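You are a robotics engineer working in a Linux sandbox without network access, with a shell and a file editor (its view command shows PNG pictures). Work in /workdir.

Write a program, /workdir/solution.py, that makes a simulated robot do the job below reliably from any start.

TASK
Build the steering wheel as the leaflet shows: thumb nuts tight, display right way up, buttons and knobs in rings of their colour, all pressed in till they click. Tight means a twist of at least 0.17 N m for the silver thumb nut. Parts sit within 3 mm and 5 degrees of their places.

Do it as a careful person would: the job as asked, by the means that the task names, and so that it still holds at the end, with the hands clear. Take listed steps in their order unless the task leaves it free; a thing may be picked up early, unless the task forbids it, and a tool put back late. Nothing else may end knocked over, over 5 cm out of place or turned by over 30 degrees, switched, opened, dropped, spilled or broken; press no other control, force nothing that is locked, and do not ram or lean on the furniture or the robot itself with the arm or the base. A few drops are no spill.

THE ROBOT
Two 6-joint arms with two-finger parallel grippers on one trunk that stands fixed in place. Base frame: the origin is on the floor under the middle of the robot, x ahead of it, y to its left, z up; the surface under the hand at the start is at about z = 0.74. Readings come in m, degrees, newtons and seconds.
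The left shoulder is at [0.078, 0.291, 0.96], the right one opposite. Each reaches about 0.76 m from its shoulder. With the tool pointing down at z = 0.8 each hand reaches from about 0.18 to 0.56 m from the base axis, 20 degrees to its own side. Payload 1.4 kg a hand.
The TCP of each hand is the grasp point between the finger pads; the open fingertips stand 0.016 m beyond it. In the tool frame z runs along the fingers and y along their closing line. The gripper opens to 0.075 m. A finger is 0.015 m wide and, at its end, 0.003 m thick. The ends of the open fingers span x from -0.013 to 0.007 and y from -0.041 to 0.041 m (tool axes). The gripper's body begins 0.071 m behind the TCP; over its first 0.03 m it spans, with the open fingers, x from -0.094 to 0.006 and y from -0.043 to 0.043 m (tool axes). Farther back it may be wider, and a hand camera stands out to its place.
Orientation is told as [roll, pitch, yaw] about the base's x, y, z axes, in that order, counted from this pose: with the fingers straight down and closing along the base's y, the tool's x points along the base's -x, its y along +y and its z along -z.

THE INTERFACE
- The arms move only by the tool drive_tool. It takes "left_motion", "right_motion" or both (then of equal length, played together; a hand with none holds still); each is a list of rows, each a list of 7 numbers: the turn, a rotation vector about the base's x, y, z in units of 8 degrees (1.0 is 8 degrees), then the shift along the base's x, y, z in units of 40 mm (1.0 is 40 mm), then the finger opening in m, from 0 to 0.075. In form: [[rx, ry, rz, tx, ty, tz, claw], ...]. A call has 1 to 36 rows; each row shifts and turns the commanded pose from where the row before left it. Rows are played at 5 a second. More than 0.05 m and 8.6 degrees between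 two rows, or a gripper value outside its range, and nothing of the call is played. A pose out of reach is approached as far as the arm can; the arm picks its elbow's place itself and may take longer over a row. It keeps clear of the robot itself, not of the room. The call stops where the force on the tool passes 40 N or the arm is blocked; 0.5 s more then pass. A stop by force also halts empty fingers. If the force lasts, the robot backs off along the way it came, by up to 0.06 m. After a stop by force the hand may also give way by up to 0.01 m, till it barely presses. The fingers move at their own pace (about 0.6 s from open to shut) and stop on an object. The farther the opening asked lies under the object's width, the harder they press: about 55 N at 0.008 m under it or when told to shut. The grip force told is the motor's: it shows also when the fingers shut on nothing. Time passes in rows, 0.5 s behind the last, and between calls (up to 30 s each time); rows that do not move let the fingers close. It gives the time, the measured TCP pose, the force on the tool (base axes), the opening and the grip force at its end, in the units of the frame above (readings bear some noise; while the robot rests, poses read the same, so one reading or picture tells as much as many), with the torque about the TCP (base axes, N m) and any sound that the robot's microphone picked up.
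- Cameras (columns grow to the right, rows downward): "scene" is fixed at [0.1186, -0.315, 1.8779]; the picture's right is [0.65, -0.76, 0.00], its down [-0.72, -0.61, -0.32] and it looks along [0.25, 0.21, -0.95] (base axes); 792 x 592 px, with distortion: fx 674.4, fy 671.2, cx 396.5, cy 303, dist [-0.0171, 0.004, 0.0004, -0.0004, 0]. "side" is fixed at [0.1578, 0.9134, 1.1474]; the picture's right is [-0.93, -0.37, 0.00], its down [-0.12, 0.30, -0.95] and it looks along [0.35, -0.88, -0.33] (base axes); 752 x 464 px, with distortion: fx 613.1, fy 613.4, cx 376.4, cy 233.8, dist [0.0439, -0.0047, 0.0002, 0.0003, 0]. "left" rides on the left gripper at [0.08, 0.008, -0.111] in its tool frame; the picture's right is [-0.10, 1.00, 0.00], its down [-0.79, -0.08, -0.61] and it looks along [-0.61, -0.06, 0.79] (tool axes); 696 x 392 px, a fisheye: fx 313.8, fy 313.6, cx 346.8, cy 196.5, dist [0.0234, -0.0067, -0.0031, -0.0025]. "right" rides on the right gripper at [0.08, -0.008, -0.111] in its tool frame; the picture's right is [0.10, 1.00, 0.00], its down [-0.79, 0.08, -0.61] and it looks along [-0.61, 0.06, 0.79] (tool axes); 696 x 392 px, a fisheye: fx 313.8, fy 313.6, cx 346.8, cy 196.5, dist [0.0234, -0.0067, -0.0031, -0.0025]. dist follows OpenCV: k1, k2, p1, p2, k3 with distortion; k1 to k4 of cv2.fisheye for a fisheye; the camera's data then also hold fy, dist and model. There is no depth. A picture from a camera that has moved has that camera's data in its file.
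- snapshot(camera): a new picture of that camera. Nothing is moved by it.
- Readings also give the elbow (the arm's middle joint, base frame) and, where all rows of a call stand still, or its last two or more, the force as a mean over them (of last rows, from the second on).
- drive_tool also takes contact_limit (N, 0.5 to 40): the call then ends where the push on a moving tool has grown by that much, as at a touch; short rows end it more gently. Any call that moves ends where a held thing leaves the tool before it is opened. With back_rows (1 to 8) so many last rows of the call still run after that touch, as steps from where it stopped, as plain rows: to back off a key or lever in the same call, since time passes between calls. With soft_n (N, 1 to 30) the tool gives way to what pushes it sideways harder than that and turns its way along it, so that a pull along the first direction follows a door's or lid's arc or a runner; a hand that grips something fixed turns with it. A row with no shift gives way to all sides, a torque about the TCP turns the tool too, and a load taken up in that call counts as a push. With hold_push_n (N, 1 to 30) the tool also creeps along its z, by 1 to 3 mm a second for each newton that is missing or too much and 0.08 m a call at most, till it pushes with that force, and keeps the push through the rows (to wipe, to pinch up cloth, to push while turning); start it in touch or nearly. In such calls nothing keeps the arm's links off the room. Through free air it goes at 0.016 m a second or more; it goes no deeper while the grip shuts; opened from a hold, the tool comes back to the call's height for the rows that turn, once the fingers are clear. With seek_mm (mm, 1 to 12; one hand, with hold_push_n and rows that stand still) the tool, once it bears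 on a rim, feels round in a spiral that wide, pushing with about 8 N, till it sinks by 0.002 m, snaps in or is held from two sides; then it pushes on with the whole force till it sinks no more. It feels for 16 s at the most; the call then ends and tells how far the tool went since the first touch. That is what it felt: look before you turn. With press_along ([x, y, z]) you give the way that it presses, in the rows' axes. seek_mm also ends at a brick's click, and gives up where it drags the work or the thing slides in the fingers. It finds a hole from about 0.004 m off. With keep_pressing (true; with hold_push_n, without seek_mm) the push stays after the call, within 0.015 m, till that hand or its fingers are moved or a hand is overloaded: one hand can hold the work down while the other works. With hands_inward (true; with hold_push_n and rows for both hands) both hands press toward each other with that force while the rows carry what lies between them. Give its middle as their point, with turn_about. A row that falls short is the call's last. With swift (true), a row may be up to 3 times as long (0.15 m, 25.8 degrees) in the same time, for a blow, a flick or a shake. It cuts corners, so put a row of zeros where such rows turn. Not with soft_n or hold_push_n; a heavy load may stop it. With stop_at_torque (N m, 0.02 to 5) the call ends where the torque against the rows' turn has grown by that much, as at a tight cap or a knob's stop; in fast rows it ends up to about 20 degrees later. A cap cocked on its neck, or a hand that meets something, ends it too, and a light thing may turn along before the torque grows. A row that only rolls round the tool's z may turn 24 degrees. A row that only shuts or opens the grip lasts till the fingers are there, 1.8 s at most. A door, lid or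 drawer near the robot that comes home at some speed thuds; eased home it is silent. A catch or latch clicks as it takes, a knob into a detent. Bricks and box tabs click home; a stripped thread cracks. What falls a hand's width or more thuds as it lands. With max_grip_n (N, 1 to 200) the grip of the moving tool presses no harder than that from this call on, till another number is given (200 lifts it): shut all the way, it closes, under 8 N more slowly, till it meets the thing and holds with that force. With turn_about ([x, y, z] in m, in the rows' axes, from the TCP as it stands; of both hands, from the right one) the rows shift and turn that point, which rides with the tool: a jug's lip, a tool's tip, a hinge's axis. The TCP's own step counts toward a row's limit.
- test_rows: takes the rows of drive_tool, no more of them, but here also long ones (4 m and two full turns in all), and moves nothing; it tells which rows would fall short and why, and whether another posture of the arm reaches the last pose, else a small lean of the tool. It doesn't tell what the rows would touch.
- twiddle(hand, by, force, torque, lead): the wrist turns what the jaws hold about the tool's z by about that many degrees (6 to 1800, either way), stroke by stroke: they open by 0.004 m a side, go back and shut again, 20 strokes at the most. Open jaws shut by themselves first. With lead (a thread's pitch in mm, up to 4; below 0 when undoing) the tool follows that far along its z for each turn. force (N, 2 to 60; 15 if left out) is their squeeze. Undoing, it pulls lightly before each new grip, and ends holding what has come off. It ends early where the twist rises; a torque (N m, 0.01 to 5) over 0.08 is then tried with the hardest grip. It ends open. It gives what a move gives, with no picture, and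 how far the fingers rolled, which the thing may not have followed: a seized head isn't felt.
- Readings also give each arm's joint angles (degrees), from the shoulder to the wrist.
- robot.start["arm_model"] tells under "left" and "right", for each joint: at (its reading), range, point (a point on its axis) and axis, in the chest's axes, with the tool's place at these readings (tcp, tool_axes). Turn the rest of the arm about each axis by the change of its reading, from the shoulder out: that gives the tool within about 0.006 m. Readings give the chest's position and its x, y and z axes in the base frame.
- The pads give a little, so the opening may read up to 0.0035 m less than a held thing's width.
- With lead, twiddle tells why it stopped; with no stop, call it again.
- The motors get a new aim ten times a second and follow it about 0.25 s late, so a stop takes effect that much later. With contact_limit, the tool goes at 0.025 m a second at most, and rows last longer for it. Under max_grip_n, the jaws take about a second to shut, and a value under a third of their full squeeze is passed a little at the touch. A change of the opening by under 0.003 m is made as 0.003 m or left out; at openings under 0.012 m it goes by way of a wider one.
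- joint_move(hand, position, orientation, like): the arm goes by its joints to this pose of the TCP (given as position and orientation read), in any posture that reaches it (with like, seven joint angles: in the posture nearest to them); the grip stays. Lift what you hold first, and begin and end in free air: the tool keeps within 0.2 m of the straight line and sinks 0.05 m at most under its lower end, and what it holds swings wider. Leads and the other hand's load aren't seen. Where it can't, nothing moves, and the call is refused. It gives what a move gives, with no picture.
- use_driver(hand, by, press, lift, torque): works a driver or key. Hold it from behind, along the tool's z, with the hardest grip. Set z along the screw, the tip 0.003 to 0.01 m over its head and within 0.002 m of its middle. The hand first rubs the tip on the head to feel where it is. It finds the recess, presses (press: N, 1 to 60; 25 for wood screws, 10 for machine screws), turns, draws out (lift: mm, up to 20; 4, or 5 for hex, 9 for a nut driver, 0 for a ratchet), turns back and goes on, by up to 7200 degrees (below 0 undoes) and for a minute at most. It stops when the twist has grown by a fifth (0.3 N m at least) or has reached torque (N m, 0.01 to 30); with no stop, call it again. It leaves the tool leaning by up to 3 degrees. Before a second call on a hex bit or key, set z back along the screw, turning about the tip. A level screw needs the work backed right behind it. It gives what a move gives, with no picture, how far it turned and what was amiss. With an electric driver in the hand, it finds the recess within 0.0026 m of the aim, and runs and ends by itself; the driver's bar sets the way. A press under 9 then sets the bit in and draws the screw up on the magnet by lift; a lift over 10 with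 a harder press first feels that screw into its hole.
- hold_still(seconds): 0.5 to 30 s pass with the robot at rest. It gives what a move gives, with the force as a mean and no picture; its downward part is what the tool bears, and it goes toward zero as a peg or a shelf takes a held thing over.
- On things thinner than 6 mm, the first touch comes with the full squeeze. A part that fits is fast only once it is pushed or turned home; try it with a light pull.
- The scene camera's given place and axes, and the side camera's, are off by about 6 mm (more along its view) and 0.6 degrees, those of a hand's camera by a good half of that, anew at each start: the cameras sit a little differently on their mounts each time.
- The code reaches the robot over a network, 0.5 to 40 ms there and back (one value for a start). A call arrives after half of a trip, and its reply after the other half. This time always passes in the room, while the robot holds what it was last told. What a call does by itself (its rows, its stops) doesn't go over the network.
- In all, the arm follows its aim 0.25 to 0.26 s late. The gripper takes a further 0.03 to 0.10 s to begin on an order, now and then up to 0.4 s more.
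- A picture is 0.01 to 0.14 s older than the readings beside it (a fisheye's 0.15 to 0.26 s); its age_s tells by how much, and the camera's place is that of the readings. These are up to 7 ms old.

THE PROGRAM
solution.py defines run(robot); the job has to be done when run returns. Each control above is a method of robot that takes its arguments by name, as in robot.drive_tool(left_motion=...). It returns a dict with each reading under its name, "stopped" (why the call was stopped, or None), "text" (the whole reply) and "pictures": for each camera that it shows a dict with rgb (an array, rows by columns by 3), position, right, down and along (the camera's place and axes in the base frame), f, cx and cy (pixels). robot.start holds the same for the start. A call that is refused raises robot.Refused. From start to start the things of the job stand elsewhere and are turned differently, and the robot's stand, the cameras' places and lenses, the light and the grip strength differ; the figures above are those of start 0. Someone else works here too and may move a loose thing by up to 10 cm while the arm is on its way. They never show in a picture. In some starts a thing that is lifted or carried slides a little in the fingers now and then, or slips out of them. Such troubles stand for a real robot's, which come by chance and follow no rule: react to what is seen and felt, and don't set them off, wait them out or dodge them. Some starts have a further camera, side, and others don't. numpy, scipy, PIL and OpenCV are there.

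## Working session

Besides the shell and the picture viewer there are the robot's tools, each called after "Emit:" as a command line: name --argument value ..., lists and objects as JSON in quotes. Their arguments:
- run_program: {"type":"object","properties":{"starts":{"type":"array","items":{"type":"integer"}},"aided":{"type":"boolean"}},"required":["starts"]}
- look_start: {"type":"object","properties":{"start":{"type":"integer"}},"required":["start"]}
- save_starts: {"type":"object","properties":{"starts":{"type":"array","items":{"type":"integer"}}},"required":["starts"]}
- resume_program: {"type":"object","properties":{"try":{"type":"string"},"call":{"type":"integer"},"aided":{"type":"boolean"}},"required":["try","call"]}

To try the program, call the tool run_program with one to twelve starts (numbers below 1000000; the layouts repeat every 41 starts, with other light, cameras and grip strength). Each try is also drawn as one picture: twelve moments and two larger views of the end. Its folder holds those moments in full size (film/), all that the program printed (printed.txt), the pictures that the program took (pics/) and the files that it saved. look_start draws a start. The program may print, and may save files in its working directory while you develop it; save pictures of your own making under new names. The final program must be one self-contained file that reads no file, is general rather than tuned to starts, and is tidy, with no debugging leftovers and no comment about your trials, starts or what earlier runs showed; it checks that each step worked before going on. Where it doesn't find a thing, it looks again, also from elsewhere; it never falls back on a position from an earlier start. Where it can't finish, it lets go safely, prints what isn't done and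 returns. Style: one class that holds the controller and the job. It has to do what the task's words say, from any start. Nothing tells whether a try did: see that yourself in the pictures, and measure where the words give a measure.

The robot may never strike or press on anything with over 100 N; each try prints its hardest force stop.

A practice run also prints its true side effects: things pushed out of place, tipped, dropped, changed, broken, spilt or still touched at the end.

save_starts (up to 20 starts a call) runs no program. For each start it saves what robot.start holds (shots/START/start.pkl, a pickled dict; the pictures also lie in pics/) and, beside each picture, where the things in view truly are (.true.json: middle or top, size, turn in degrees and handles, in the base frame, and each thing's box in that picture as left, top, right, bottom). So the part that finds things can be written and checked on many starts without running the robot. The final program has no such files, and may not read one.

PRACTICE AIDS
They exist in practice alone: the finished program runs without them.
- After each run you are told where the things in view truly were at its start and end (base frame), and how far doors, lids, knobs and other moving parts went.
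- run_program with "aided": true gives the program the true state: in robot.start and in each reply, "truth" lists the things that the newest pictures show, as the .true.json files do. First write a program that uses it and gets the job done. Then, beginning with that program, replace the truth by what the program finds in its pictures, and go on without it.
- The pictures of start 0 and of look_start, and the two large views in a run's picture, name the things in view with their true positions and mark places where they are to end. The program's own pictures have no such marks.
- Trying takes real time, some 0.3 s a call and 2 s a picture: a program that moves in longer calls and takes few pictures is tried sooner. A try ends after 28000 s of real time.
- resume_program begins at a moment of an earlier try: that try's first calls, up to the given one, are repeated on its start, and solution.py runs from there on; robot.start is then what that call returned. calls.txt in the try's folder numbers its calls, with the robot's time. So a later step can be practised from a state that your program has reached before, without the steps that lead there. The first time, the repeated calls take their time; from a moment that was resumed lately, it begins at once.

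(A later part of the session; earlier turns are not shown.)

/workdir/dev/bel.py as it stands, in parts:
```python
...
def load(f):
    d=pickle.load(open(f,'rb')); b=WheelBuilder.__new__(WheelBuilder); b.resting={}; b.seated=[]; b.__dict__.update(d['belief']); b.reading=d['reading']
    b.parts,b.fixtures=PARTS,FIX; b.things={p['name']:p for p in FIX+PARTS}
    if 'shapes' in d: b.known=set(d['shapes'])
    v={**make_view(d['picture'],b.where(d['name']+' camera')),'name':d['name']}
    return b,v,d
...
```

```bash
cd /workdir; for f in hook aid aid2 e3 e5 e6 e7 core bel d3 p1 p2; do echo "#### $f"; cat dev/$f.py; done
```

```text
#### hook
# ---- practice hooks
import pickle, time as _time
np.set_printoptions(precision=1, suppress=True, linewidth=220)
U6 = np.array([1e3, 1e3, 1e3, 57.3, 57.3, 57.3])
_W = WheelBuilder
_state = dict(n=0, calls=0, t0=_time.time(), truth=None)
_log = open('log.txt', 'w')
def say(*a): print(f"[{_state['calls']}]", *a, file=_log, flush=True)
class _Spy:
    def __init__(s, robot): s._r = robot; s.start = robot.start; s.Refused = robot.Refused; _state['truth'] = robot.start.get('truth')
    def __getattr__(s, name):
        f = getattr(s._r, name)
        def call(**kw):
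            r = f(**kw); _state['calls'] += 1
            if r.get('truth'): _state['truth'] = r['truth']
            extra = {k: v for k, v in r.items() if 'joints allow' not in k and k not in ('taken', 'stops so far') and k not in ('text', 'pictures', 'truth', 'stopped', 'time', 'chest position', 'chest axes') and not k.startswith(('left_', 'right_', 'left joints', 'right joints', 'taken', 'stopped in'))}
            if r.get('stopped') or extra: say('  reply', name, (r.get('stopped') or '').replace('the force on the tool changed by as much as was asked; the commanded pose now lies on the row\'s line, as far along as the tool got', 'TOUCH'), extra or '')
            return r
        return call
_init = _W.__init__
def _init2(self, robot): _init(self, _Spy(robot))
_W.__init__ = _init2
_snap = _W.snap
def _snap2(self, camera):
    v = _snap(self, camera); _state['n'] += 1; v['n'] = _state['calls']
    v['draw'] = cv2.resize((255 * (v['picture']['rgb'] / 255.) ** .75).astype(np.uint8), None, fx=2, fy=2, interpolation=cv2.INTER_CUBIC)
    cv2.imwrite(f"o{v['n']:04d}.jpg", v['draw'][:, :, ::-1])
    pickle.dump(dict(picture=v['picture'], name=camera, belief={k: getattr(self, k) for k in ('value', 'carrier', 'slot', 'spread', 'angles', 'held', 'opening', 'told_mount')},
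                     shapes=list(self.shapes), reading={k: x for k, x in self.reading.items() if k not in ('pictures', 'text', 'truth')}, truth=_state['truth']), open(f"s{v['n']:04d}.pkl", 'wb'))
    return v
_W.snap = _snap2
_observe = _W.observe
def _observe2(self, view, name, least=0.5, shape=None):
    box = []; m = self.measure
    self.measure = lambda *a, **k: box.append(m(*a, **k)) or box[-1]
    good = _observe(self, view, name, least, shape); del self.measure
    f = box[-1]; view['camera'] = self.where(view['name'] + ' camera')
    t = edge_table(view, shape or self.shapes[name], self.where(name), self.screens(name), 3)
    if t is not None:
        ok = (t['weights'] * np.exp(-.5 * (t['offsets'] / .8) ** 2)).sum(1) > .2
        for p, o in zip(t['pixels'], ok): cv2.circle(view['draw'], tuple(np.round(((p + .5) * 2 - .5) * 8).astype(int)), 7, ((0, 255, 0) if good else (255, 255, 0)) if o else (255, 0, 255), -1, cv2.LINE_AA, 3)
        cv2.imwrite(f"o{view['n']:04d}.jpg", view['draw'][:, :, ::-1])
    say(f"  see {view['name'][0]} {name} {'ok' if good else 'NO'} {f['share']:.2f} n{f['count']}", f['step'] * U6, 'sd', np.sqrt(np.diag(f['doubt'])) * U6)
    return good
_W.observe = _observe2
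STATE = None
def checkpoint(b):
    b.take_reading(b.robot.hold_still(seconds=.5)); say('CHECKPOINT')
    d = {k: v for k, v in b.__dict__.items() if k not in ('robot', 'parts', 'jig_shape', 'shapes', 'reading')}
    d['shapes'] = {k: (None if k in [p['name'] for p in b.parts] + ['jig'] else v) for k, v in b.shapes.items()}; d['calls'] = _state['calls']
    pickle.dump(d, open(f"c{_state['calls']:04d}.pkl", 'wb'))
def restore(robot):
    import base64, zlib
    d = pickle.loads(zlib.decompress(base64.b64decode(STATE))); _state['calls'] = d.pop('calls')
    b = WheelBuilder.__new__(WheelBuilder); b.__dict__.update(d); b.robot = _Spy(robot); b.reading = robot.start
    b.parts, b.jig_shape = make_parts(), jig_shape(); own = {p['name']: p['shape'] for p in b.parts}; own['jig'] = b.jig_shape
    b.shapes = {k: own[k] if v is None else v for k, v in d['shapes'].items()}
    if 'aim' not in d: b.aim = {h: told_tool(b.reading, h) for h in HANDS}
    return b
#### aid
NAMES = {'paddle bar': ('shift paddle bar', (0, -.4, 2)), 'spacer': ('wheel spacer', (0, -8, 7)), 'wheel plate': ('steering wheel plate', (0, 11, 2)), 'clamp plate': ('clamp plate', (0, -8, 4)), 'display': ('dash display', (0, 0, 4))}
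for _c in BUTTONS: NAMES[_c + ' button'] = (_c + ' push button', (0, 0, .5))
for _c in KNOBS: NAMES[_c + ' knob'] = (_c + ' rotary knob', (0, 0, 3))
for _i in range(3): NAMES[f'thumb nut {_i + 1}'] = ('silver thumb nut', (0, 0, 6.3))
def true_pose(truth, name):
    if name not in NAMES: return None
    n, c = NAMES[name]; L = [t for t in truth if t['name'] == n]; i = int(name[-1]) - 1 if 'nut' in name else 0
    if len(L) <= i: return None
    t = L[i]; return pose(t['centre']) @ spin('z', t['yaw']) @ spin('x', t['tilt']) @ pose(-np.array(c) * MM)
def show(T): return np.r_[T[:3, 3] * 1e3, heading(T[:3, 0]), math.degrees(math.acos(min(T[2, 2], 1)))]
def showtool(T): return np.r_[T[:3, 3] * 1e3, heading(T[:3, 1]) - 90, math.degrees(math.asin(-T[2, 0])), math.degrees(math.asin(T[2, 1]))]
def forces(b, h): return np.array(b.reading.get(h + '_mean force', b.reading[h + '_contact_force']))
def aim_camera(b, h, target, yaw, pitch, dist):
    T = tool_pose((0, 0, 0), yaw, pitch); C = T @ b.value[h + ' camera']
    look = unit(C[:3, 2] - .18 * C[:3, 1])
    return pose(target - look * dist - C[:3, 3]) @ T
def park(b, h):
    b.opening[h] = .075; b.travel(h, tool_pose((.27, .47 * side_of(h), .95), 0, 5))
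def setup(b, J):
    b.believe('jig', shift(J[0], J[1], TABLE) @ spin('z', -90), spread_of(8, 8, .3, .05, .05, 1))
    b.shapes['jig'] = b.jig_shape; truth = b.robot.snapshot(camera='scene')['truth']
    for p in b.parts:
        T = true_pose(truth, p['name'])
        if T is not None: b.believe(p['name'], T, spread_of(6, 6, .5, .3, .3, 3)); b.shapes[p['name']] = p['shape']
def calibrate(b, h, n=5):
    J = b.where('jig'); target = carry(J, (0, -.025, .02)); az = heading(target - shoulder_of(h)); k = 0
    for dy, pitch, dist in ((0, 0, .27), (45, 20, .24), (-45, 20, .24), (0, 35, .22), (-80*side_of(h), -10, .26), (60*side_of(h), -10, .3))[:n]:
        T = aim_camera(b, h, target, az + dy, pitch, dist)
        if b.ease(h, T[None], .075, b.obstacles())[0] < .3: say('skip view'); continue
        b.travel(h, T); v = b.snap(h)
        b.observe(v, h + ' fingers', .35, finger_edges(b.reading[h + '_grip_width']))
        if k == 0:
            fits = [b.measure(v, 'jig', start=shift(x, y) @ b.where('jig')) for x in (-.02, 0, .02) for y in (-.02, 0, .02)]
            f = max(fits, key=lambda f: f['share']); say('first', f['share'], f['step'] * U6); b.accept(f)
        else: b.observe(v, 'jig')
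        k += 1
    say(h, 'offsets', np.degrees(b.value[h + ' offset']), 'jig', show(b.where('jig')))
#### aid2
def locate(b, part):
    name = part['name']; T = true_pose(_state['truth'], name)
    if T is not None and 'nut' not in name and np.linalg.norm(T[:3, 3] - b.where(name)[:3, 3]) > .012:
        say('MOVED', name); b.believe(name, T, spread_of(6, 6, .5, .3, .3, 3)); return True
def slow(b, h, T, pace=.12, **o):
    r = b.glide(h, T, pace, **o)
    say('  slow miss', step_between(T, b.tool(h)) * U6, forces(b, h), r[h + '_torque']); return r
def pick(b, part):
    name = part['name']
    while True:
        way = b.choose(part); h = way['hand']; say('====', name, h, way['score'], showtool(way['pose']))
        if b.tool(other(h))[1, 3] * side_of(h) > -.4: park(b, other(h))
        b.opening[h] = min(way['width'] + .012, .075)
        b.travel(h, shift(z=.045) @ b.where(name) @ way['pose'])
        v = b.snap(h)
        if not locate(b, part): break
    b.observe(v, name)
    slow(b, h, shift(z=.025) @ b.where(name) @ way['pose'], .2); v = b.snap(h); b.observe(v, name)
    T = b.where(name) @ way['pose']
    slow(b, h, shift(z=.012) @ T); slow(b, h, T)
    before = inverse(b.tool(h)) @ b.where(name)
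    w = b.grasp(h, 0); say('width', w, way['width'], b.reading[h + '_gripper_force'], forces(b, h))
    b.believe(name, before, spread_of(1.5, 2, 1.5, 2, 2, 2), h); b.held[h] = name
    slow(b, h, shift(z=.03) @ b.tool(h), .3); v = b.snap(h); b.observe(v, name)
    return way
def off(b, part, way): return step_between(b.seat_of(part) @ spin('z', way['turn']), b.where(part['name'])) * U6
def look(b, part, way):
    h, name = way['hand'], part['name']
    v = b.snap(h); b.loosen(name, spread_of(.3, .1, .3, .3, .5, .3)); b.observe(v, name); b.observe(v, 'jig')
    if 'wheel plate' != name and part['seat'][2, 3] > .06: b.observe(v, 'wheel plate')
    T = true_pose(_state['truth'], name)
    say('off', off(b, part, way), 'true', show(T) if T is not None else '')
def hover(b, part, way, clear, bias=(0, 0)):
    h, name = way['hand'], part['name']
    goal = lambda z: shift(*bias, z) @ b.seat_of(part) @ spin('z', way['turn']) @ inverse(b.value[name])
    b.travel(h, goal(clear + .035)); look(b, part, way)
    slow(b, h, goal(clear + .018), .15); look(b, part, way)
    slow(b, h, goal(clear + .010)); look(b, part, way)
    slow(b, h, goal(clear + .004), .05)
    return goal
def seek(b, h, push=8, mm=4):
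    r = b.drive(h, [b.aim[h]] * 2, 1., hold_push_n=push, seek_mm=mm, press_along=[0, 0, -1]); say('seek', forces(b, h))
#### e3
def locate(b, part):
    name = part['name']; T = true_pose(_state['truth'], name)
    if T is not None and np.linalg.norm(T[:3, 3] - b.where(name)[:3, 3]) > .012:
        say('MOVED', name); b.believe(name, T, spread_of(6, 6, .5, .3, .3, 3)); return True
def slow(b, h, T, pace=.08, **o):
    r = b.drive(h, [b.told_for(h, T)], pace=pace, **o)
    say('  slow miss', step_between(T, b.tool(h)) * U6, forces(b, h), r[h + '_torque']); return r
def pick(b, part):
    name = part['name']
    while True:
        way = b.choose(part); h = way['hand']; say('====', name, h, way['score'], showtool(way['pose']))
        if b.tool(other(h))[1, 3] * side_of(h) > -.4: park(b, other(h))
        b.opening[h] = min(way['width'] + .012, .075)
        b.travel(h, shift(z=.045) @ b.where(name) @ way['pose'])
        v = b.snap(h)
        if not locate(b, part): break
    b.observe(v, name)
    slow(b, h, shift(z=.025) @ b.where(name) @ way['pose'], .2); v = b.snap(h); b.observe(v, name)
    T = b.where(name) @ way['pose']
    slow(b, h, shift(z=.012) @ T); slow(b, h, T)
    before = inverse(b.tool(h)) @ b.where(name)
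    w = b.grasp(h, 0); say('width', w, way['width'], b.reading[h + '_gripper_force'], forces(b, h))
    b.believe(name, before, spread_of(1.5, 2, 1.5, 2, 2, 2), h); b.held[h] = name
    slow(b, h, shift(z=.03) @ b.tool(h), .3); v = b.snap(h); b.observe(v, name)
    return way
def off(b, part, way): return step_between(b.seat_of(part) @ spin('z', way['turn']), b.where(part['name'])) * U6
def look(b, part, way):
    h, name = way['hand'], part['name']
    v = b.snap(h); b.loosen(name, spread_of(.3, .1, .3, .3, .5, .3)); b.observe(v, name); b.observe(v, 'jig')
    if 'wheel plate' != name and part['seat'][2, 3] > .06: b.observe(v, 'wheel plate')
    T = true_pose(_state['truth'], name)
    say('off', off(b, part, way), 'true', show(T) if T is not None else '')
def hover(b, part, way, clear, bias=(0, 0)):
    h, name = way['hand'], part['name']
    goal = lambda z: shift(*bias, z) @ b.seat_of(part) @ spin('z', way['turn']) @ inverse(b.value[name])
    b.travel(h, goal(clear + .035)); look(b, part, way)
    slow(b, h, goal(clear + .018), .15); look(b, part, way)
    slow(b, h, goal(clear + .010)); look(b, part, way)
    slow(b, h, goal(clear + .004), .05)
    return goal
def seek(b, h, push=8, mm=4):
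    r = b.drive(h, [], rest=2, hold_push_n=push, seek_mm=mm, press_along=[0, 0, -1]); say('seek', r['text'][:600])
def stack(b, part, bias):
    way = pick(b, part); h, name = way['hand'], part['name']
    clear = STUD_TIP * MM - part['seat'][2, 3]
    goal = hover(b, part, way, clear, bias); checkpoint(b)
    r = slow(b, h, goal(clear - .008), .05, contact_limit=4); look(b, part, way)
    if off(b, part, way)[2] > clear * 1e3 - 4: seek(b, h); look(b, part, way)
    slow(b, h, shift(z=-off(b, part, way)[2] * MM - .002) @ b.tool(h), .15, contact_limit=8); look(b, part, way)
    b.grasp(h, way['width'] + .010); b.held[h] = None
    b.believe(name, b.seat_of(part), spread_of(.7, .7, .5, .3, .3, 1.2))
    slow(b, h, shift(z=.05) @ b.tool(h), .4); v = b.snap(h); b.observe(v, 'jig'); b.observe(v, name)
    say('placed', step_between(b.seat_of(part), b.where(name)) * U6, show(b.where('jig')), show(true_pose(_state['truth'], name)))
    checkpoint(b)
def run(robot):
    b = WheelBuilder(robot); b.believe('jig', shift(.487, -.043, TABLE) @ spin('z', -90), spread_of(8, 8, .3, .05, .05, 1))
    for h in HANDS: park(b, h)
    setup(b, (.487, -.043))
    for h in ('right', 'left'):
        calibrate(b, h, 6)
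        if h == 'right': park(b, h)
    for part in b.parts[:4]: stack(b, part, (0, 0))
#### e5
def nuts():
    return [(t['foot_top_z'][0], t['yaw'], t['tilt']) for t in _state['truth'] if 'nut' in t['name'] and t['centre'][2] > .8]
def run(robot):
    b = restore(robot); part = b.parts[4]; h = 'right'; name = part['name']
    b.held[h] = None; b.shapes.pop(name); seat = b.seat_of(part)[:3, 3]
    say(forces(b, h), showtool(b.tool(h)))
    b.drive(h, [b.aim[h]] * 3, 1., soft_n=1); say('soft', forces(b, h), showtool(b.tool(h)))
    b.grasp(h, .036); say('open', forces(b, h), showtool(b.tool(h)))
    rise = .006; turned = 0; P = holds([((0, 0), 0, 22, 0)], 4, [10])['poses'][0]
    true_at = lambda yaw: pose(seat + UP * rise) @ spin('z', yaw) @ P
    at = lambda yaw: b.told_for(h, true_at(yaw))
    def swing(a, c, rate, opening, wait=1, trust=0, rest=0, **o):
        path = [at(a)] * wait + [at(a + (c - a) * s) for s in eased(abs(c - a) / rate)] + [at(c)] * rest
        b.opening[h] = opening; b.drive(h, path, trust, swift=True, **o)
        say(f'swing {c} {opening}', step_between(path[-1], told_tool(b.reading, h)) * U6, forces(b, h), b.reading[h + '_torque'], b.reading[h + '_grip_width'], b.reading[h + '_gripper_force'], b.reading['time'])
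        return heading(b.tool(h)[:3, 1]) - 90 - heading(true_at(0)[:3, 1]) + 90
    yaw = 115
    slow(b, h, true_at(yaw), .4); slow(b, h, true_at(yaw))
    for k, rate in enumerate([10, 14, 18, 22] + [14] * 12):
        swing(yaw, 120, rate, .036, trust=.4, rest=1); yaw = wrap(swing(120, -65, rate, .018, 2, stop_at_torque=.3)); turned += 185; rise = max(.006 - turned / 360e3, 0)
        b.snap(h); say(nuts(), yaw)
        if b.reading['stopped'] and k > 8: break
    checkpoint(b)
    for squeeze in (.020, .019, .018, .017, .015, 0):
        swing(yaw, 60, 14, .036, trust=.4, rest=1)
        for a in (60, 50, 40): swing(a, a - (10 if a > 40 else 30), 5, squeeze, 2 if a == 60 else 0)
        yaw = 10; b.snap(h); say(nuts())
#### e6
def press(b, part, way, clear):
    h, name = way['hand'], part['name']
    goal = hover(b, part, way, clear)
    r = slow(b, h, goal(clear - .014), .08, contact_limit=4); look(b, part, way)
    t0 = b.reading['time']; seek(b, h, 8); say('took', b.reading['time'] - t0); look(b, part, way)
    for F in (20, 30):
        t0 = b.reading['time']; r = b.drive(h, [b.aim[h]] * 6, 1., hold_push_n=F, press_along=[0, 0, -1]); say('push', F, forces(b, h), r[h + '_torque'], b.reading['time'] - t0, off(b, part, way))
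    look(b, part, way)
    slow(b, h, b.tool(h), .3)
    b.grasp(h, way['width'] + .010); b.held[h] = None
    b.believe(name, b.seat_of(part), spread_of(.7, .7, 3, .3, .3, 1.2))
    slow(b, h, shift(z=.04) @ b.tool(h), .4); v = b.snap(h); b.observe(v, 'wheel plate'); b.observe(v, name)
    say('placed', step_between(b.seat_of(part), b.where(name)) * U6, show(true_pose(_state['truth'], name)))
def look(b, part, way):
    h, name = way['hand'], part['name']
    v = b.snap(h); b.loosen(name, spread_of(.3, .1, .3, .3, .5, .3)); b.observe(v, name); b.observe(v, 'wheel plate')
    T = true_pose(_state['truth'], name)
    say('off', off(b, part, way), 'true', show(T) if T is not None else '')
def run(robot):
    b = restore(robot); h = 'right'; b.grasp(h, .036); slow(b, h, shift(z=.05) @ b.tool(h), .5)
    P = {p['name']: p for p in b.parts}
    for name, clear in (('blue button', .012), ('purple knob', .008), ('gold knob', .008), ('display', .008)):
        part = P[name]
        if b.choose(part) is None: say('no way', name); continue
        way = pick(b, part); press(b, part, way, clear); checkpoint(b)
#### e7
def run(robot):
    b = WheelBuilder(robot)
    def go(h, x, y, z, yaw, pitch):
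        s = side_of(h); T = tool_pose((x, y * s, z), yaw * s, pitch); b.travel(h, T); say(h, joint_room(arm_angles(h, T)), np.degrees(arm_angles(h, T)), step_between(T, b.tool(h)) * U6)
    for h in HANDS: b.snap(h)
    for h in HANDS: go(h, .15, .54, 1., 70, 0)
    b.snap('scene')
    for h in HANDS:
        for p in ((.33, .46, .98, 0, -10), (.50, .33, .97, 0, 0), (.46, .05, .96, -15, 5), (.25, .10, .98, -20, -20)):
            go(h, *p); b.snap(h)
        go(h, .15, .54, 1., 70, 0)
#### core
import pickle,sys
import glob
exec(compile(''.join(open(f).read() for f in sorted(glob.glob('/workdir/src/p*.py'))),'src','exec'))
from sheet import sheet,bright
DOWN=np.diag([-1.,1.,-1.])
def read(r,h): return pose(r[h+'_position'],Rotation.from_euler('xyz',r[h+'_orientation'],degrees=True).as_matrix()@DOWN)
def gripper(w,g=0.0):
    S=[]
    for s in (1,-1):
        h=w*500
        P=[(7,0,16),(-4,0,16),(7,2.5,16),(-4,2.5,16),(7,0,-62),(7,30,-62),(-75,0,-62),(-75,28,-62)]
        S.append(solid([(x,s*(y+h),z) for x,y,z in P]))
    S.append(prism(rectangle(-94,12,-70,70),-90,-56))
    return S
def hview(l,camera=None):
    p=l['pic']; C=told_camera(p); U,_,V=np.linalg.svd(C[:3,:3]); C[:3,:3]=U@V
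    if l['cam'] not in HANDS: return make_view(p,C)
    T=read(l['read'],l['cam'])
    if camera is not None: T=camera@inverse(C)@T; C=camera
    return make_view(p,C,screens_of(gripper(l['read'][l['cam']+'_grip_width']),T))
def draw(view,shape,T,screens=(),k=2,im=None,crop=False):
    if im is None: im=cv2.resize(bright(view['picture']['rgb'],.8),None,fx=k,fy=k,interpolation=cv2.INTER_CUBIC)
    t=edge_table(view,shape,T,screens,3)
    if t is None: return im
    ok=(t['weights']*np.exp(-.5*(t['offsets']/.8)**2)).sum(1)>.2
    for p,o in zip(t['pixels'],ok): cv2.circle(im,tuple(np.round(((p+.5)*k-.5)*8).astype(int)),8,(0,255,0) if o else (255,0,255),-1,cv2.LINE_AA,3)
    if crop:
        c=(t['pixels'].min(0)+t['pixels'].max(0))/2*k; im=cv2.getRectSubPix(im,(crop,crop),tuple(map(float,c)))
    return im
def cov(*s): 
    s=np.array(s,float); return np.diag(np.r_[s[:3]*MM,np.radians(s[3:])]**2)
def learn(build,par,free,obs,iters=4,spread=None,verbose=True,wide=0):
    """obs: list of [view, T_expected, T_fit]; joint refinement of the dimensions"""
    for it in range(iters):
        shape=build(par); alt=[build({**par,k:par[k]+1e-4}) for k in free]
        H=np.eye(len(free))*0.05; g=np.zeros(len(free)); rs=[]
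        for o in obs:
            view,T0,T=o[:3]; sp=spread if len(o)<4 else o[3]
            w=max(1.0,(wide or 1.8)*(1-it/max(iters-3,1)))
            t=edge_table(view,shape,T,(),int(2.5*w+2))
            if t is None: continue
            T=o[2]=nudge(T,settle_edges(t,np.linalg.inv(sp),step_between(T,T0),[w]*4)[0])
            t=edge_table(view,shape,T,(),int(2.5*w+2))
            if t is None: continue
            b=t['weights']*np.exp(-.5*(t['offsets']/w)**2); tot=b.sum(1); tr=tot/(tot+.15); r=(b*t['offsets']).sum(1)/(tot+1e-9)
            eye=carry(inverse(T),view['camera'][:3,3]); P0=visible_edges(shape,eye)[0]; Jp=np.zeros((len(r),len(free)))
            for j,a in enumerate(alt):
                P1=visible_edges(a,eye)[0]
                if P1.shape!=P0.shape: continue
                d=(P1-P0)[t['keep']]@T[:3,:3].T/1e-4; d[np.linalg.norm(d,axis=1)>0.02]=0
                Jp[:,j]=(d*t['jacobian'][:,:3]).sum(1)
            J=t['jacobian']; pri=np.linalg.inv(sp); A=J.T@(J*tr[:,None])+pri; B=J.T@(Jp*tr[:,None]); ga=J.T@(tr*r)+pri@step_between(T,T0)
            H+=Jp.T@(Jp*tr[:,None])-B.T@np.linalg.solve(A,B); g+=Jp.T@(tr*r)-B.T@np.linalg.solve(A,ga); rs.append((np.sqrt((tr*r*r).sum()/tr.sum()),tr.mean()/.85))
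        d=np.linalg.solve(H,g)
        for k,x in zip(free,d): par[k]+=x
    if verbose:
        print('rms,share',np.round(np.mean(rs,0),3),'min share',np.round(np.min(rs,0)[1],2)); sd=np.sqrt(np.diag(np.linalg.inv(H)))
        print(' '.join(f'{k}={par[k]:.2f}({s:.2f})' for k,s in zip(free,sd)))
    return par
#### bel
from core import *
PARTS=make_parts(); FIX=make_fixtures()
def load(f):
    d=pickle.load(open(f,'rb')); b=WheelBuilder.__new__(WheelBuilder); b.resting={}; b.seated=[]; b.__dict__.update(d['belief']); b.reading=d['reading']
    b.parts,b.fixtures=PARTS,FIX; b.things={p['name']:p for p in FIX+PARTS}
    if 'shapes' in d: b.known=set(d['shapes'])
    v={**make_view(d['picture'],b.where(d['name']+' camera')),'name':d['name']}
    return b,v,d
def rect(v,T,x0,x1,y0,y1,k=3):
    X,Y=np.meshgrid(np.arange(x0,x1,1/k),np.arange(y1,y0,-1/k))
    P=carry(T,np.stack([X,Y,0*X],-1)*MM); px=to_pixels(v['picture'],carry(inverse(v['camera']),P))
    return cv2.remap(v['picture']['rgb'],px[...,0].astype(np.float32),px[...,1].astype(np.float32),cv2.INTER_CUBIC)
def grid(im,x0,x1,y0,y1,k=3,step=20):
    im=im.copy()
    for x in range(int(np.ceil(x0/step))*step,x1,step): cv2.line(im,(int((x-x0)*k),0),(int((x-x0)*k),8),(255,255,0)); cv2.putText(im,str(x),(int((x-x0)*k)-10,20),0,.35,(255,255,0))
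    for y in range(int(np.ceil(y0/step))*step,y1,step): cv2.line(im,(0,int((y1-y)*k)),(8,int((y1-y)*k)),(255,255,0)); cv2.putText(im,str(y),(10,int((y1-y)*k)+4),0,.35,(255,255,0))
    return im
#### d3
from d1 import *
import multiprocessing as mp
class Fake:
    def __init__(s,start,pics=None): s.start=start; s.pics=pics or start['pictures']
    def snapshot(s,camera): return {'pictures':{camera:s.pics[camera]}}
def one(a):
    s,cam=a
    st=pickle.load(open(f'../shots/{s}/start.pkl','rb')); pics=None; c=cam
    if cam=='survey':
        d=pickle.load(open(f'../runs/017_start{s}/s0005.pkl','rb')); pics={'scene':d['picture']}; c='scene'
    b=WheelBuilder(Fake(st,pics))
    if pics: b.take_reading(d['reading'])
    v=b.snap(c); notes={}; n=b.note
    b.note=lambda view,x: (notes.__setitem__(x['item']['name'],x),n(view,x))
    b.spot(v,b.fixtures+b.parts); T=truth(s); im=v['picture']['rgb'].copy(); rows=[]
    for name,x in notes.items():
        outline(im,v,x['item'],x['pose'],(255,0,255),1); cv2.putText(im,name[:9]+' %.2f'%x['score'],tuple(to_pixels(v['picture'],carry(inverse(v['camera']),x['pose'][:3,3])).astype(int)+6),0,.3,(0,255,255))
        if name not in NAMES: rows.append((name,x['score'],x['paint'],x['share'],None,x['rest'],None)); continue
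        n_,c_=NAMES[name]; P=carry(x['pose'],np.array(c_)*MM); t=min([t for t in T if t['name']==n_],key=lambda t:np.linalg.norm(P-t['centre']))
        rows.append((name,x['score'],x['paint'],x['share'],np.r_[(P-t['centre'])*1e3,wrap(heading(x['pose'][:3,0])-t['yaw'])],x['rest'],t['tilt']))
    cv2.imwrite(f'../v/d_{s}_{cam}.png',im[:,:,::-1])
    return rows
if __name__=='__main__':
    jobs=[(s,'survey') for s in (1,13,26,38)]+[(s,'scene') for s in range(int(sys.argv[1]),int(sys.argv[2]))]
    R=mp.Pool(2).map(one,jobs,1); pickle.dump((jobs,R),open('/tmp/d3.pkl','wb'))
    for (s,c),rows in zip(jobs,R):
        E=np.array([r[4] for r in rows if r[4] is not None]); m=np.median(E[:,:2],0); names=[r[0] for r in rows]
        bad=[f"{r[0]} {r[1]:.2f} {np.round(r[4]-np.r_[m,0,0]).astype(int)} r{r[5]} t{r[6]}" for r in rows if r[4] is not None and (np.linalg.norm(r[4][:2]-m)>9 or abs(r[4][2])>3 or (r[0] in ('paddle bar','spacer','wheel plate','clamp plate','display') and abs(r[4][3])>8))]
        print(s,c,m.round(),'missing',[p['name'][:9] for p in FIX+PARTS if p['name'] not in names],'BAD',bad)
#### p1
from d3 import *
def world(s):
    """a builder with everything known: fixtures and grips from pictures, the other parts from the truth"""
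    st=pickle.load(open(f'../shots/{s}/start.pkl','rb')); b=WheelBuilder(Fake(st)); 
    import os
    f=f'/tmp/world{s}.pkl'
    if not os.path.exists(f):
        v=b.snap('scene'); b.spot(v,b.fixtures+b.parts); out={n:b.where(n) for n in b.known}
        C=colours_of(v); bench=seen_at(v,C['bench'],GRID)>.5; hid=seen_at(v,v['open'],GRID)<.5
        n,lab,stats,_=cv2.connectedComponentsWithStats(cv2.morphologyEx(bench.astype(np.uint8),cv2.MORPH_OPEN,np.ones((5,5)))); big=np.isin(lab,1+np.flatnonzero(stats[1:,4]>6000))
        hull=np.zeros(bench.shape,np.uint8); cv2.fillConvexPoly(hull,cv2.convexHull(cv2.findNonZero(big.astype(np.uint8))),1)
        pickle.dump((out,hull>0),open(f,'wb'))
    out,b.bare=pickle.load(open(f,'rb')); T=truth(s); L=[t for t in T]
    if 'jig' not in out:
        J={0:(.487,-.043),8:(.44,-.11),12:(.49,-.05),20:(.44,-.14),21:(.44,-.04),24:(.44,.0),33:(.49,-.1),37:(.44,-.1),34:(.49,0)}[s]; out['jig']=shift(*J,TABLE)@spin('z',-90)
    for n,d in (('rack',shift(0,-.198)),('tray',shift(.31,.01)),('leaflet',shift(0,.195)@FIX[3]['rests'][0])): out.setdefault(n,out['jig']@d)
    for p in b.parts:
        n=p['name']
        if n not in NAMES: continue
        t=[t for t in L if t['name']==NAMES[n][0]][int(n[-1])-1 if 'nut' in n else 0]
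        if t['tilt']>30: out[n]=pose(t['centre'])@spin('z',t['yaw']+YAW0)@spin('y',t['tilt'])@shift(z=-.0005)
        else: out[n]=true_pose(L,n)
    b.known=set(out)
    for n,P in out.items(): b.believe(n,P,spread_of(1,1,1,1,1,1))
    return b
YAW0=180
def one(s):
    b=world(s); log=[]
    for p in b.parts:
        n=p['name']
        if n not in b.known: continue
        txt=''
        if 'bar' in n or 'wheel' in n: b.blocks.append(box_around(carry(b.where(n),at_height(rectangle(-.06,.06,-.04,.04),0)),heading(b.where(n)[:3,0])))
        for k in range(4):
            t=time.time()
            try: w=b.plan(p)
            except Trouble: txt+='NONE'; break
            txt+=f"{w['hand'][0]}{w['cost']:.1f}"+('>' if w['place'] is not None else '')
            if w['place'] is None:
                if w['steep']: txt+='s%d'%round(math.degrees(math.acos(-w['pose'][2,2])))
                break
            b.value[n]=w['place']
        if n=='wheel plate': b.value[n]=b.seat_of(p)
        b.seated.append(n); log.append((n,txt))
    return log
if __name__=='__main__':
    S=list(range(int(sys.argv[1]),int(sys.argv[2]))); R=mp.Pool(2).map(one,S,1)
    for s,l in zip(S,R): print(s,' '.join(f'{n[:3]}:{t}' for n,t in l if '>' in t or 'N' in t or 's' in t or float(t[1:4])>.9))
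#### p2
from p1 import *
import collections
def why(b,p,h,poses,widths):
    room=joint_room(arm_angles(h,poses)); ok=room>2
    if not ok.any(): return f'{h[0]}:reach'
    c=collections.Counter(); poses=poses[ok]; fingers,body=gripper_points(float(np.median(widths))+.013); gaps={}
    for n in list(b.known-{p['name']})+['robot','blocks']:
        B=[ROBOT_BOX] if n=='robot' else b.blocks if n=='blocks' else boxes_of(b.things[n]['shape'],b.where(n))
        gaps[n+' F']=clearance(shift(z=.003)@poses,fingers,B,.005)/.004; gaps[n+' B']=clearance(poses,body,B,.016)/.015
    gaps['table']=(lowest(poses,body)-TABLE)/.015
    K=list(gaps); G=np.array([gaps[k] for k in K]); i=G.min(0).argmax()
    return f'{h[0]}:{ok.sum()} best {G[:,i].min():.1f} '+','.join(K[j] for j in np.flatnonzero(G[:,i]<.1))
def one(a):
    s,names=a; b=world(s); out=[]
    for p in b.parts:
        n=p['name']
        if n not in b.known: continue
        if 'bar' in n or 'wheel' in n: b.blocks.append(box_around(carry(b.where(n),at_height(rectangle(-.06,.06,-.04,.04),0)),heading(b.where(n)[:3,0])))
        if n[:3] in names:
            W=p['holds']; T=b.where(n); m=W['lying']==(p['turns'] is ANY_TURN and abs(T[2,2])<.7)
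            seats=np.array([b.seat_of(p)@spin('z',a) for a in p['turns']])
            out.append(f"{s} {n} {show(T).round().astype(int)[:4]} take "+' '.join(why(b,p,h,T@W['poses'][m],W['widths']) for h in HANDS)+' seat '+' '.join('%.1f'%b.costs(h,p,seats,W,.008)[:,m&(W['poses'][:,2,2]<-.22)].min() for h in HANDS))
        if n=='wheel plate': b.value[n]=b.seat_of(p)
        b.seated.append(n)
    return out
jobs=[(1,'gre ora'),(2,'rig'),(3,'red'),(4,'red'),(5,'whi blu lef'),(6,'red yel rig'),(7,'rig'),(9,'lef rig'),(10,'rig'),(11,'blu gol lef'),(13,'cla'),(14,'whi rig'),(15,'lef'),(16,'yel lef rig'),(17,'rig'),(26,'lef'),(30,'spa'),(31,'lef rig'),(32,'lef'),(35,'lef'),(38,'red'),(40,'dis lef rig')]
for r in mp.Pool(2).map(one,jobs,1): print('\n'.join(r))
```

View /workdir/start0/pics/000_scene.png

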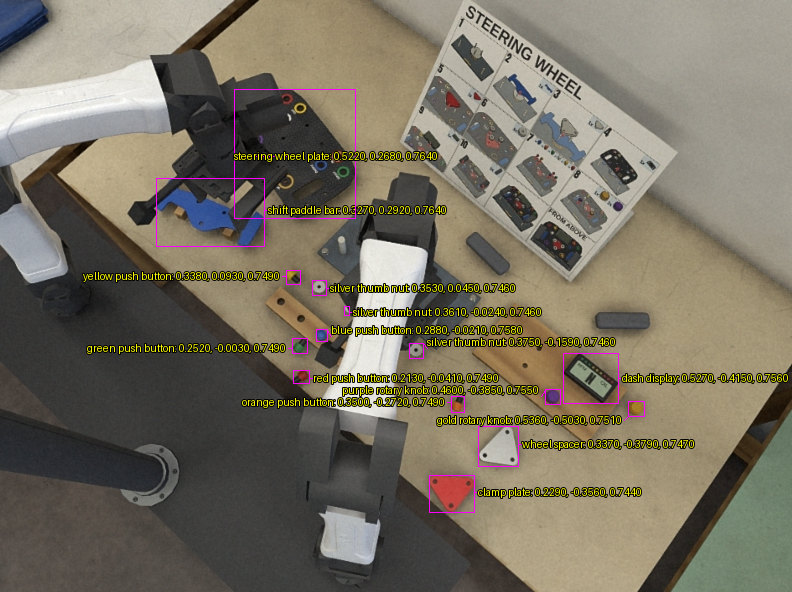

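```bash
cd /workdir; ls runs; ls v | tail -40; python -c "
import json
d=json.load(open('shots/9/pics/000_scene.true.json'))
for t in (d if isinstance(d,list) else d.get('things',d)): print(t)
" | cut -c1-330
```

```text
002_start1
005_start0
006_start0
007_start0
008_start0
008_start17
009_start0
010_start0
011_start0
012_start0
013_start0
014_start0
015_start0
016_start0
017_start1
017_start13
017_start26
017_start38
d_20_scene.png
d_21_scene.png
d_22_scene.png
d_23_scene.png
d_24_scene.png
d_25_scene.png
d_26_scene.png
d_26_survey.png
d_27_scene.png
d_28_scene.png
d_29_scene.png
d_2_scene.png
d_30_scene.png
d_31_scene.png
d_32_scene.png
d_33_scene.png
d_34_scene.png
d_35_scene.png
d_36_scene.png
d_37_scene.png
d_38_scene.png
d_38_survey.png
d_39_scene.png
d_3_scene.png
d_40_scene.png
d_4_scene.png
d_5_scene.png
d_6_scene.png
d_7_scene.png
d_8_scene.png
d_9_scene.png
leaf.png
m0.png
m12.png
m16.png
m4.png
m8.png
o16.png
o25.png
o34.png
{'name': 'shift paddle bar', 'centre': [0.339, 0.228, 0.764], 'size': [0.196, 0.076, 0.004], 'yaw': -80.0, 'tilt': 0, 'foot_top_z': [0.762, 0.766], 'box': [533, 272, 638, 318]}
{'name': 'wheel spacer', 'centre': [0.326, -0.391, 0.747], 'size': [0.073, 0.055, 0.014], 'yaw': 16.0, 'tilt': 0, 'foot_top_z': [0.74, 0.754], 'box': [253, 255, 284, 292]}
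{'name': 'steering wheel plate', 'centre': [0.571, 0.166, 0.764], 'size': [0.262, 0.158, 0.004], 'yaw': -90.0, 'tilt': 0, 'foot_top_z': [0.762, 0.766], 'box': [481, 367, 624, 457]}
{'name': 'clamp plate', 'centre': [0.322, -0.56, 0.744], 'size': [0.073, 0.055, 0.008], 'yaw': 86.0, 'tilt': 0, 'foot_top_z': [0.74, 0.748], 'box': [166, 255, 203, 284]}
{'name': 'silver thumb nut', 'centre': [0.418, -0.014, 0.746], 'size': [0.023, 0.023, 0.013], 'yaw': 105.0, 'tilt': 0, 'foot_top_z': [0.74, 0.753], 'box': [451, 323, 464, 336]}
{'name': 'silver thumb nut', 'centre': [0.432, -0.112, 0.746], 'size': [0.023, 0.023, 0.013], 'yaw': -81.0, 'tilt': 0, 'foot_top_z': [0.74, 0.753], 'box': [400, 328, 412, 341]}
{'name': 'silver thumb nut', 'centre': [0.438, -0.064, 0.746], 'size': [0.023, 0.023, 0.013], 'yaw': -43.0, 'tilt': 0, 'foot_top_z': [0.74, 0.753], 'box': [425, 332, 437, 345]}
{'name': 'red push button', 'centre': [0.338, -0.119, 0.758], 'size': [0.018, 0.018, 0.025], 'yaw': -90.0, 'tilt': 0, 'foot_top_z': [0.746, 0.771], 'box': [400, 280, 409, 290]}
{'name': 'yellow push button', 'centre': [0.378, 0.09, 0.749], 'size': [0.018, 0.018, 0.025], 'yaw': 145.0, 'tilt': 73, 'foot_top_z': [0.736, 0.761], 'box': [506, 306, 517, 319]}
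{'name': 'white push button', 'centre': [0.407, -0.174, 0.749], 'size': [0.018, 0.018, 0.025], 'yaw': 162.0, 'tilt': 90, 'foot_top_z': [0.74, 0.758], 'box': [369, 313, 379, 327]}
{'name': 'green push button', 'centre': [0.282, -0.006, 0.749], 'size': [0.018, 0.018, 0.025], 'yaw': 72.0, 'tilt': 90, 'foot_top_z': [0.74, 0.758], 'box': [457, 258, 470, 268]}
{'name': 'orange push button', 'centre': [0.424, -0.288, 0.749], 'size': [0.018, 0.018, 0.025], 'yaw': 53.0, 'tilt': 90, 'foot_top_z': [0.74, 0.758], 'box': [308, 319, 322, 331]}
{'name': 'blue push button', 'centre': [0.287, -0.13, 0.749], 'size': [0.018, 0.018, 0.025], 'yaw': 101.0, 'tilt': 90, 'foot_top_z': [0.74, 0.758], 'box': [394, 258, 407, 268]}
{'name': 'purple rotary knob', 'centre': [0.508, -0.443, 0.755], 'size': [0.023, 0.023, 0.022], 'yaw': -88.0, 'tilt': 0, 'foot_top_z': [0.744, 0.766], 'box': [223, 357, 236, 370]}
{'name': 'gold rotary knob', 'centre': [0.51, -0.503, 0.755], 'size': [0.023, 0.023, 0.022], 'yaw': -88.0, 'tilt': 0, 'foot_top_z': [0.744, 0.766], 'box': [191, 357, 205, 370]}
{'name': 'dash display', 'centre': [0.754, -0.359, 0.752], 'size': [0.082, 0.044, 0.024], 'yaw': -155.0, 'tilt': 0, 'foot_top_z': [0.74, 0.764], 'box': [242, 473, 280, 524]}
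```

View /workdir/v/leaf.png

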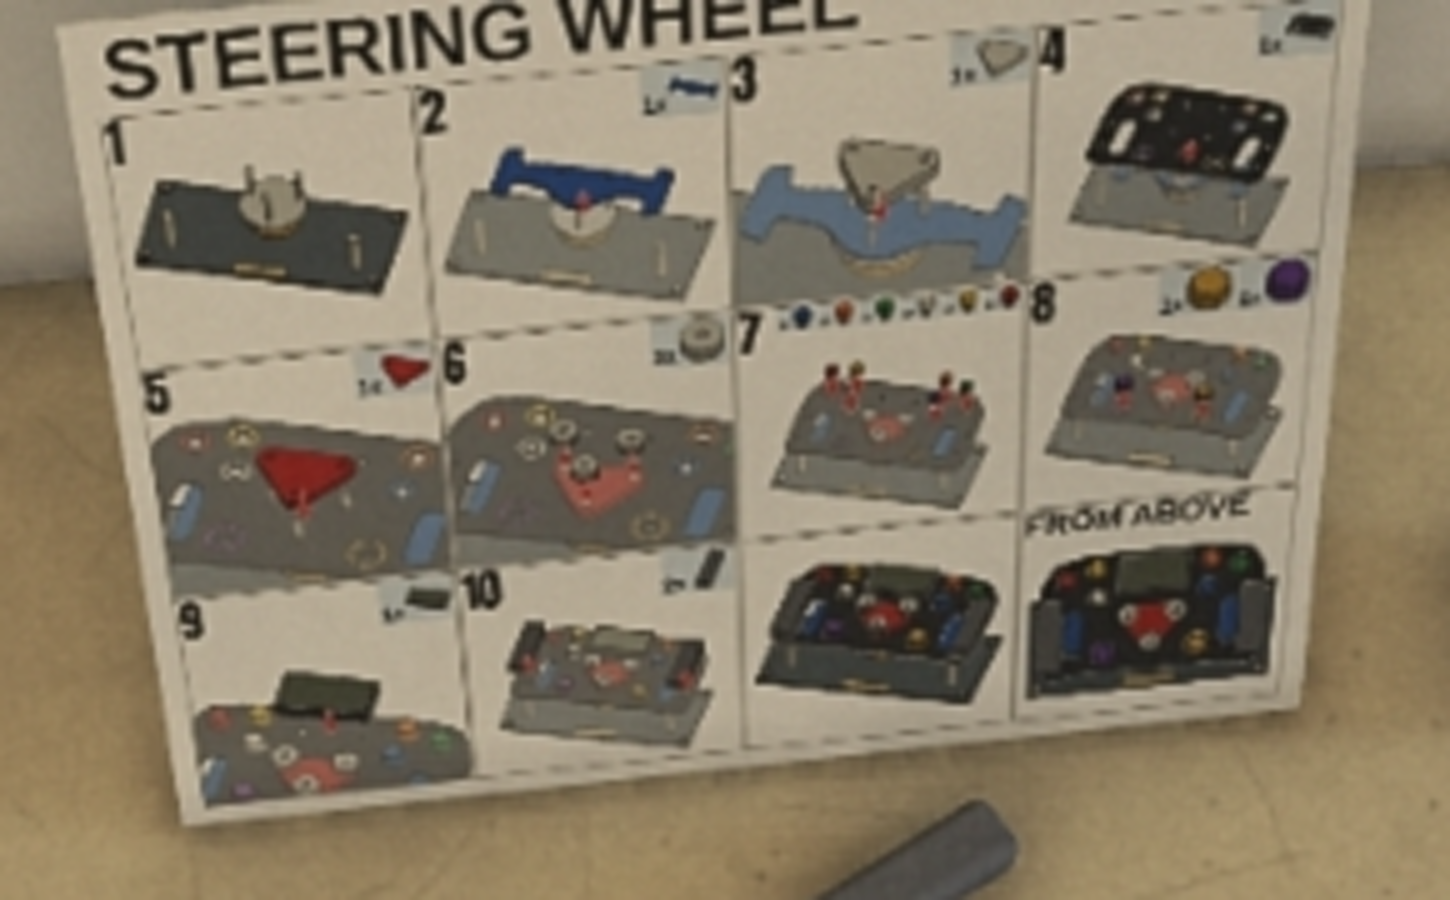

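```bash
cd /workdir; ls runs/017_start13 | head -50; cat runs/017_start13/printed.txt | tail -20; ls v | head -60
```

```text
calls.txt
film
film.png
o0001.jpg
o0002.jpg
o0005.jpg
o0007.jpg
o0009.jpg
o0011.jpg
o0013.jpg
o0016.jpg
o0018.jpg
o0020.jpg
o0022.jpg
pics
printed.txt
s0001.pkl
s0002.pkl
s0005.pkl
s0007.pkl
s0009.pkl
s0011.pkl
s0013.pkl
s0016.pkl
s0018.pkl
s0020.pkl
s0022.pkl
solution.py
[3] left 3.6991697330621136 [69.5  6.2  3.5 80.3  0.  -0.5] [-0.8  1.  -1.1  0.5  0.4  0.6]
[4] right 3.6991697330621136 [-69.5   6.2   3.5  80.3   0.    0.5] [-2.4  1.   1.7  0.2  0.4  0.7]
[6] left -4.225050333422152 [ 25.1  26.4 -15.6  88.2   4.2  24.7] [ 2.7 -1.5 -2.7 -0.2 -0.8  0.5]
[8]   reply drive_tool  {'left hand out of reach, approached as far as the arm can': 'row 10 (row 10: joint 4 at its end (1 is at the shoulder); short by 0.026 m and 5.0 degrees)'}
[8] left -20.535546239689047 [  3.5  61.7 -76.2 104.5   0.    3.5] [ 38.5   3.6 -28.7   1.   -9.8  -1. ]
[10]   reply drive_tool  {'left hand out of reach, approached as far as the arm can': 'row 11 (row 11: joint 4 at its end (1 is at the shoulder); short by 0.018 m and 3.0 degrees)'}
[10] left -14.616249658779408 [-31.   62.8 -76.2  98.6   1.4 -16. ] [  7.5  -7.9 -23.   -3.2  -3.6   0. ]
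[12]   reply drive_tool  {'left hand out of reach, approached as far as the arm can': 'row 8 (row 8: joint 4 at its end (1 is at the shoulder); short by 0.008 m and 2.0 degrees)'}
[12] left -10.06760942119397 [-39.6  26.6 -11.7  94.1  -6.6 -18.5] [ 22.8 -15.6 -11.5  -3.8  -6.3  -0.2]
[14] left 3.6991697330621136 [69.5  6.2  3.5 80.3  0.  -0.5] [-3.2 -0.6  2.6 -1.  -0.5  0.9]
[15] right -4.225050333422152 [-25.1  26.4 -15.6  88.2  -4.2 -24.7] [ 3.3  0.6 -3.4 -0.  -0.8 -0.9]
[17]   reply drive_tool  {'right hand out of reach, approached as far as the arm can': 'row 10 (row 10: joint 4 at its end (1 is at the shoulder); short by 0.026 m and 5.0 degrees)'}
[17] right -20.535546239689047 [ -3.5  61.7 -76.2 104.5   0.   -3.5] [ 35.2  -4.5 -30.2  -1.   -8.4   0.8]
[19]   reply drive_tool  {'right hand out of reach, approached as far as the arm can': 'row 13 (row 13: joint 4 at its end (1 is at the shoulder); short by 0.008 m and 2.0 degrees)'}
[19] right -14.616249658779408 [ 31.   62.8 -76.2  98.6  -1.4  16. ] [-3.3 -1.4 -9.2  2.3 -3.2 -0.2]
[21]   reply drive_tool  {'right hand out of reach, approached as far as the arm can': 'row 7 (row 7: joint 4 at its end (1 is at the shoulder); short by 0.005 m and 1.0 degrees)'}
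[21] right -10.06760942119397 [ 39.6  26.6 -11.7  94.1   6.6  18.5] [ 19.7  12.3 -16.8   3.2  -5.    0.4]
[23] right 3.6991697330621136 [-69.5   6.2   3.5  80.3   0.    0.5] [-1.   3.2  4.   0.8 -0.7 -0.9]
a.png
b.png
d_0_scene.png
d_10_scene.png
d_11_scene.png
d_12_scene.png
d_13_scene.png
d_13_survey.png
d_14_scene.png
d_15_scene.png
d_16_scene.png
d_17_scene.png
d_18_scene.png
d_19_scene.png
d_1_scene.png
d_1_survey.png
d_20_scene.png
d_21_scene.png
d_22_scene.png
d_23_scene.png
d_24_scene.png
d_25_scene.png
d_26_scene.png
d_26_survey.png
d_27_scene.png
d_28_scene.png
d_29_scene.png
d_2_scene.png
d_30_scene.png
d_31_scene.png
d_32_scene.png
d_33_scene.png
d_34_scene.png
d_35_scene.png
d_36_scene.png
d_37_scene.png
d_38_scene.png
d_38_survey.png
d_39_scene.png
d_3_scene.png
d_40_scene.png
d_4_scene.png
d_5_scene.png
d_6_scene.png
d_7_scene.png
d_8_scene.png
d_9_scene.png
leaf.png
m0.png
m12.png
m16.png
m4.png
m8.png
o16.png
o25.png
o34.png
```

```bash
cd /workdir; python - <<'E'
import pickle,json,glob,numpy as np,collections
C=[];tilts=collections.defaultdict(collections.Counter)
for s in range(45):
    st=pickle.load(open(f'shots/{s}/start.pkl','rb')); C.append(np.r_[st['chest position'],np.array(st['chest axes'])[0]])
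    seen={}
    for f in glob.glob(f'shots/{s}/pics/*.true.json'):
        d=json.load(open(f))
        for t in (d if isinstance(d,list) else d['things']): seen[(t['name'],tuple(t['centre']))]=t
    for t in seen.values(): tilts[t['name'].split()[-1]+('' if 'plate' not in t['name'] else t['name'][:3])][(t['tilt'],t['foot_top_z'][0])]+=1
print(np.min(C,0),np.max(C,0))
for k,v in tilts.items(): print(k,dict(v))
E
grep -h "reply" runs/01[0-6]*/printed.txt | cut -d' ' -f2- | sed 's/[0-9.]\+/N/g' | sort | uniq -c | sort -rn | cut -c1-420 | head -20
```

```text
[-1.000e-04 -2.000e-04  9.598e-01  1.000e+00 -4.000e-04  0.000e+00] [2.000e-04 2.000e-04 9.602e-01 1.000e+00 0.000e+00 0.000e+00]
bar {(0, 0.762): 45}
spacer {(0, 0.74): 45}
plateste {(0, 0.762): 45}
platecla {(0, 0.74): 45}
nut {(0, 0.74): 135}
button {(73, 0.736): 44, (90, 0.74): 171, (0, 0.746): 43, (90, 0.738): 6, (90, 0.737): 5, (90, 0.736): 1}
knob {(0, 0.744): 45, (0, 0.74): 45}
display {(0, 0.744): 33, (0, 0.74): 12}
      7   reply drive_tool stopped in row N (right hand): TOUCH 
      6   reply twiddle  {'fingers rolled': N, 'strokes': N}
      3   reply drive_tool stopped in row N (right hand): the held thing left the tool; the commanded pose is now the measured one 
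      2   reply twiddle the twist at the wrist rose to the torque asked for {'fingers rolled': N, 'strokes': N}
      2   reply drive_tool stopped in row N (left hand): TOUCH 
      2   reply drive_tool  {'the right tool went since the first touch': [N, N, -N]}
      2   reply drive_tool  {'right hand out of reach, approached as far as the arm can': 'row N (row N: joint N, N at its end (N is at the shoulder); short by N m and N degrees)'}
      1   reply drive_tool stopped in row N (right hand): the torque grew by the amount asked; the commanded pose is now the measured one 
      1   reply drive_tool stopped in row N (right hand): it sank and bears again, or is held from two sides; the commanded pose is now the measured one {'the right tool went since the first touch': [N, N, -N]}
      1   reply drive_tool stopped in row N (right hand): it sank and bears again, or is held from two sides; the commanded pose is now the measured one {'the right tool went since the first touch': [N, -N, -N], 'heard': 'snap'}
      1   reply drive_tool stopped in row N (right hand): it sank and bears again, or is held from two sides; the commanded pose is now the measured one {'the right tool went since the first touch': [-N, N, -N]}
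      1   reply drive_tool stopped in row N (left hand): it sank and bears again, or is held from two sides; the commanded pose is now the measured one {'the left tool went since the first touch': [N, -N, -N]}
      1   reply drive_tool  {'the right tool went since the first touch': [N, N, N]}
      1   reply drive_tool  {'the right tool went since the first touch': [N, -N, N]}
      1   reply drive_tool  {'the left tool went since the first touch': [-N, N, -N]}
      1   reply drive_tool  {'right hand out of reach, approached as far as the arm can': 'row N (row N: joint N at its end (N is at the shoulder); short by N m and N degrees)'}
      1   reply drive_tool  {'heard': 'snap'}
```

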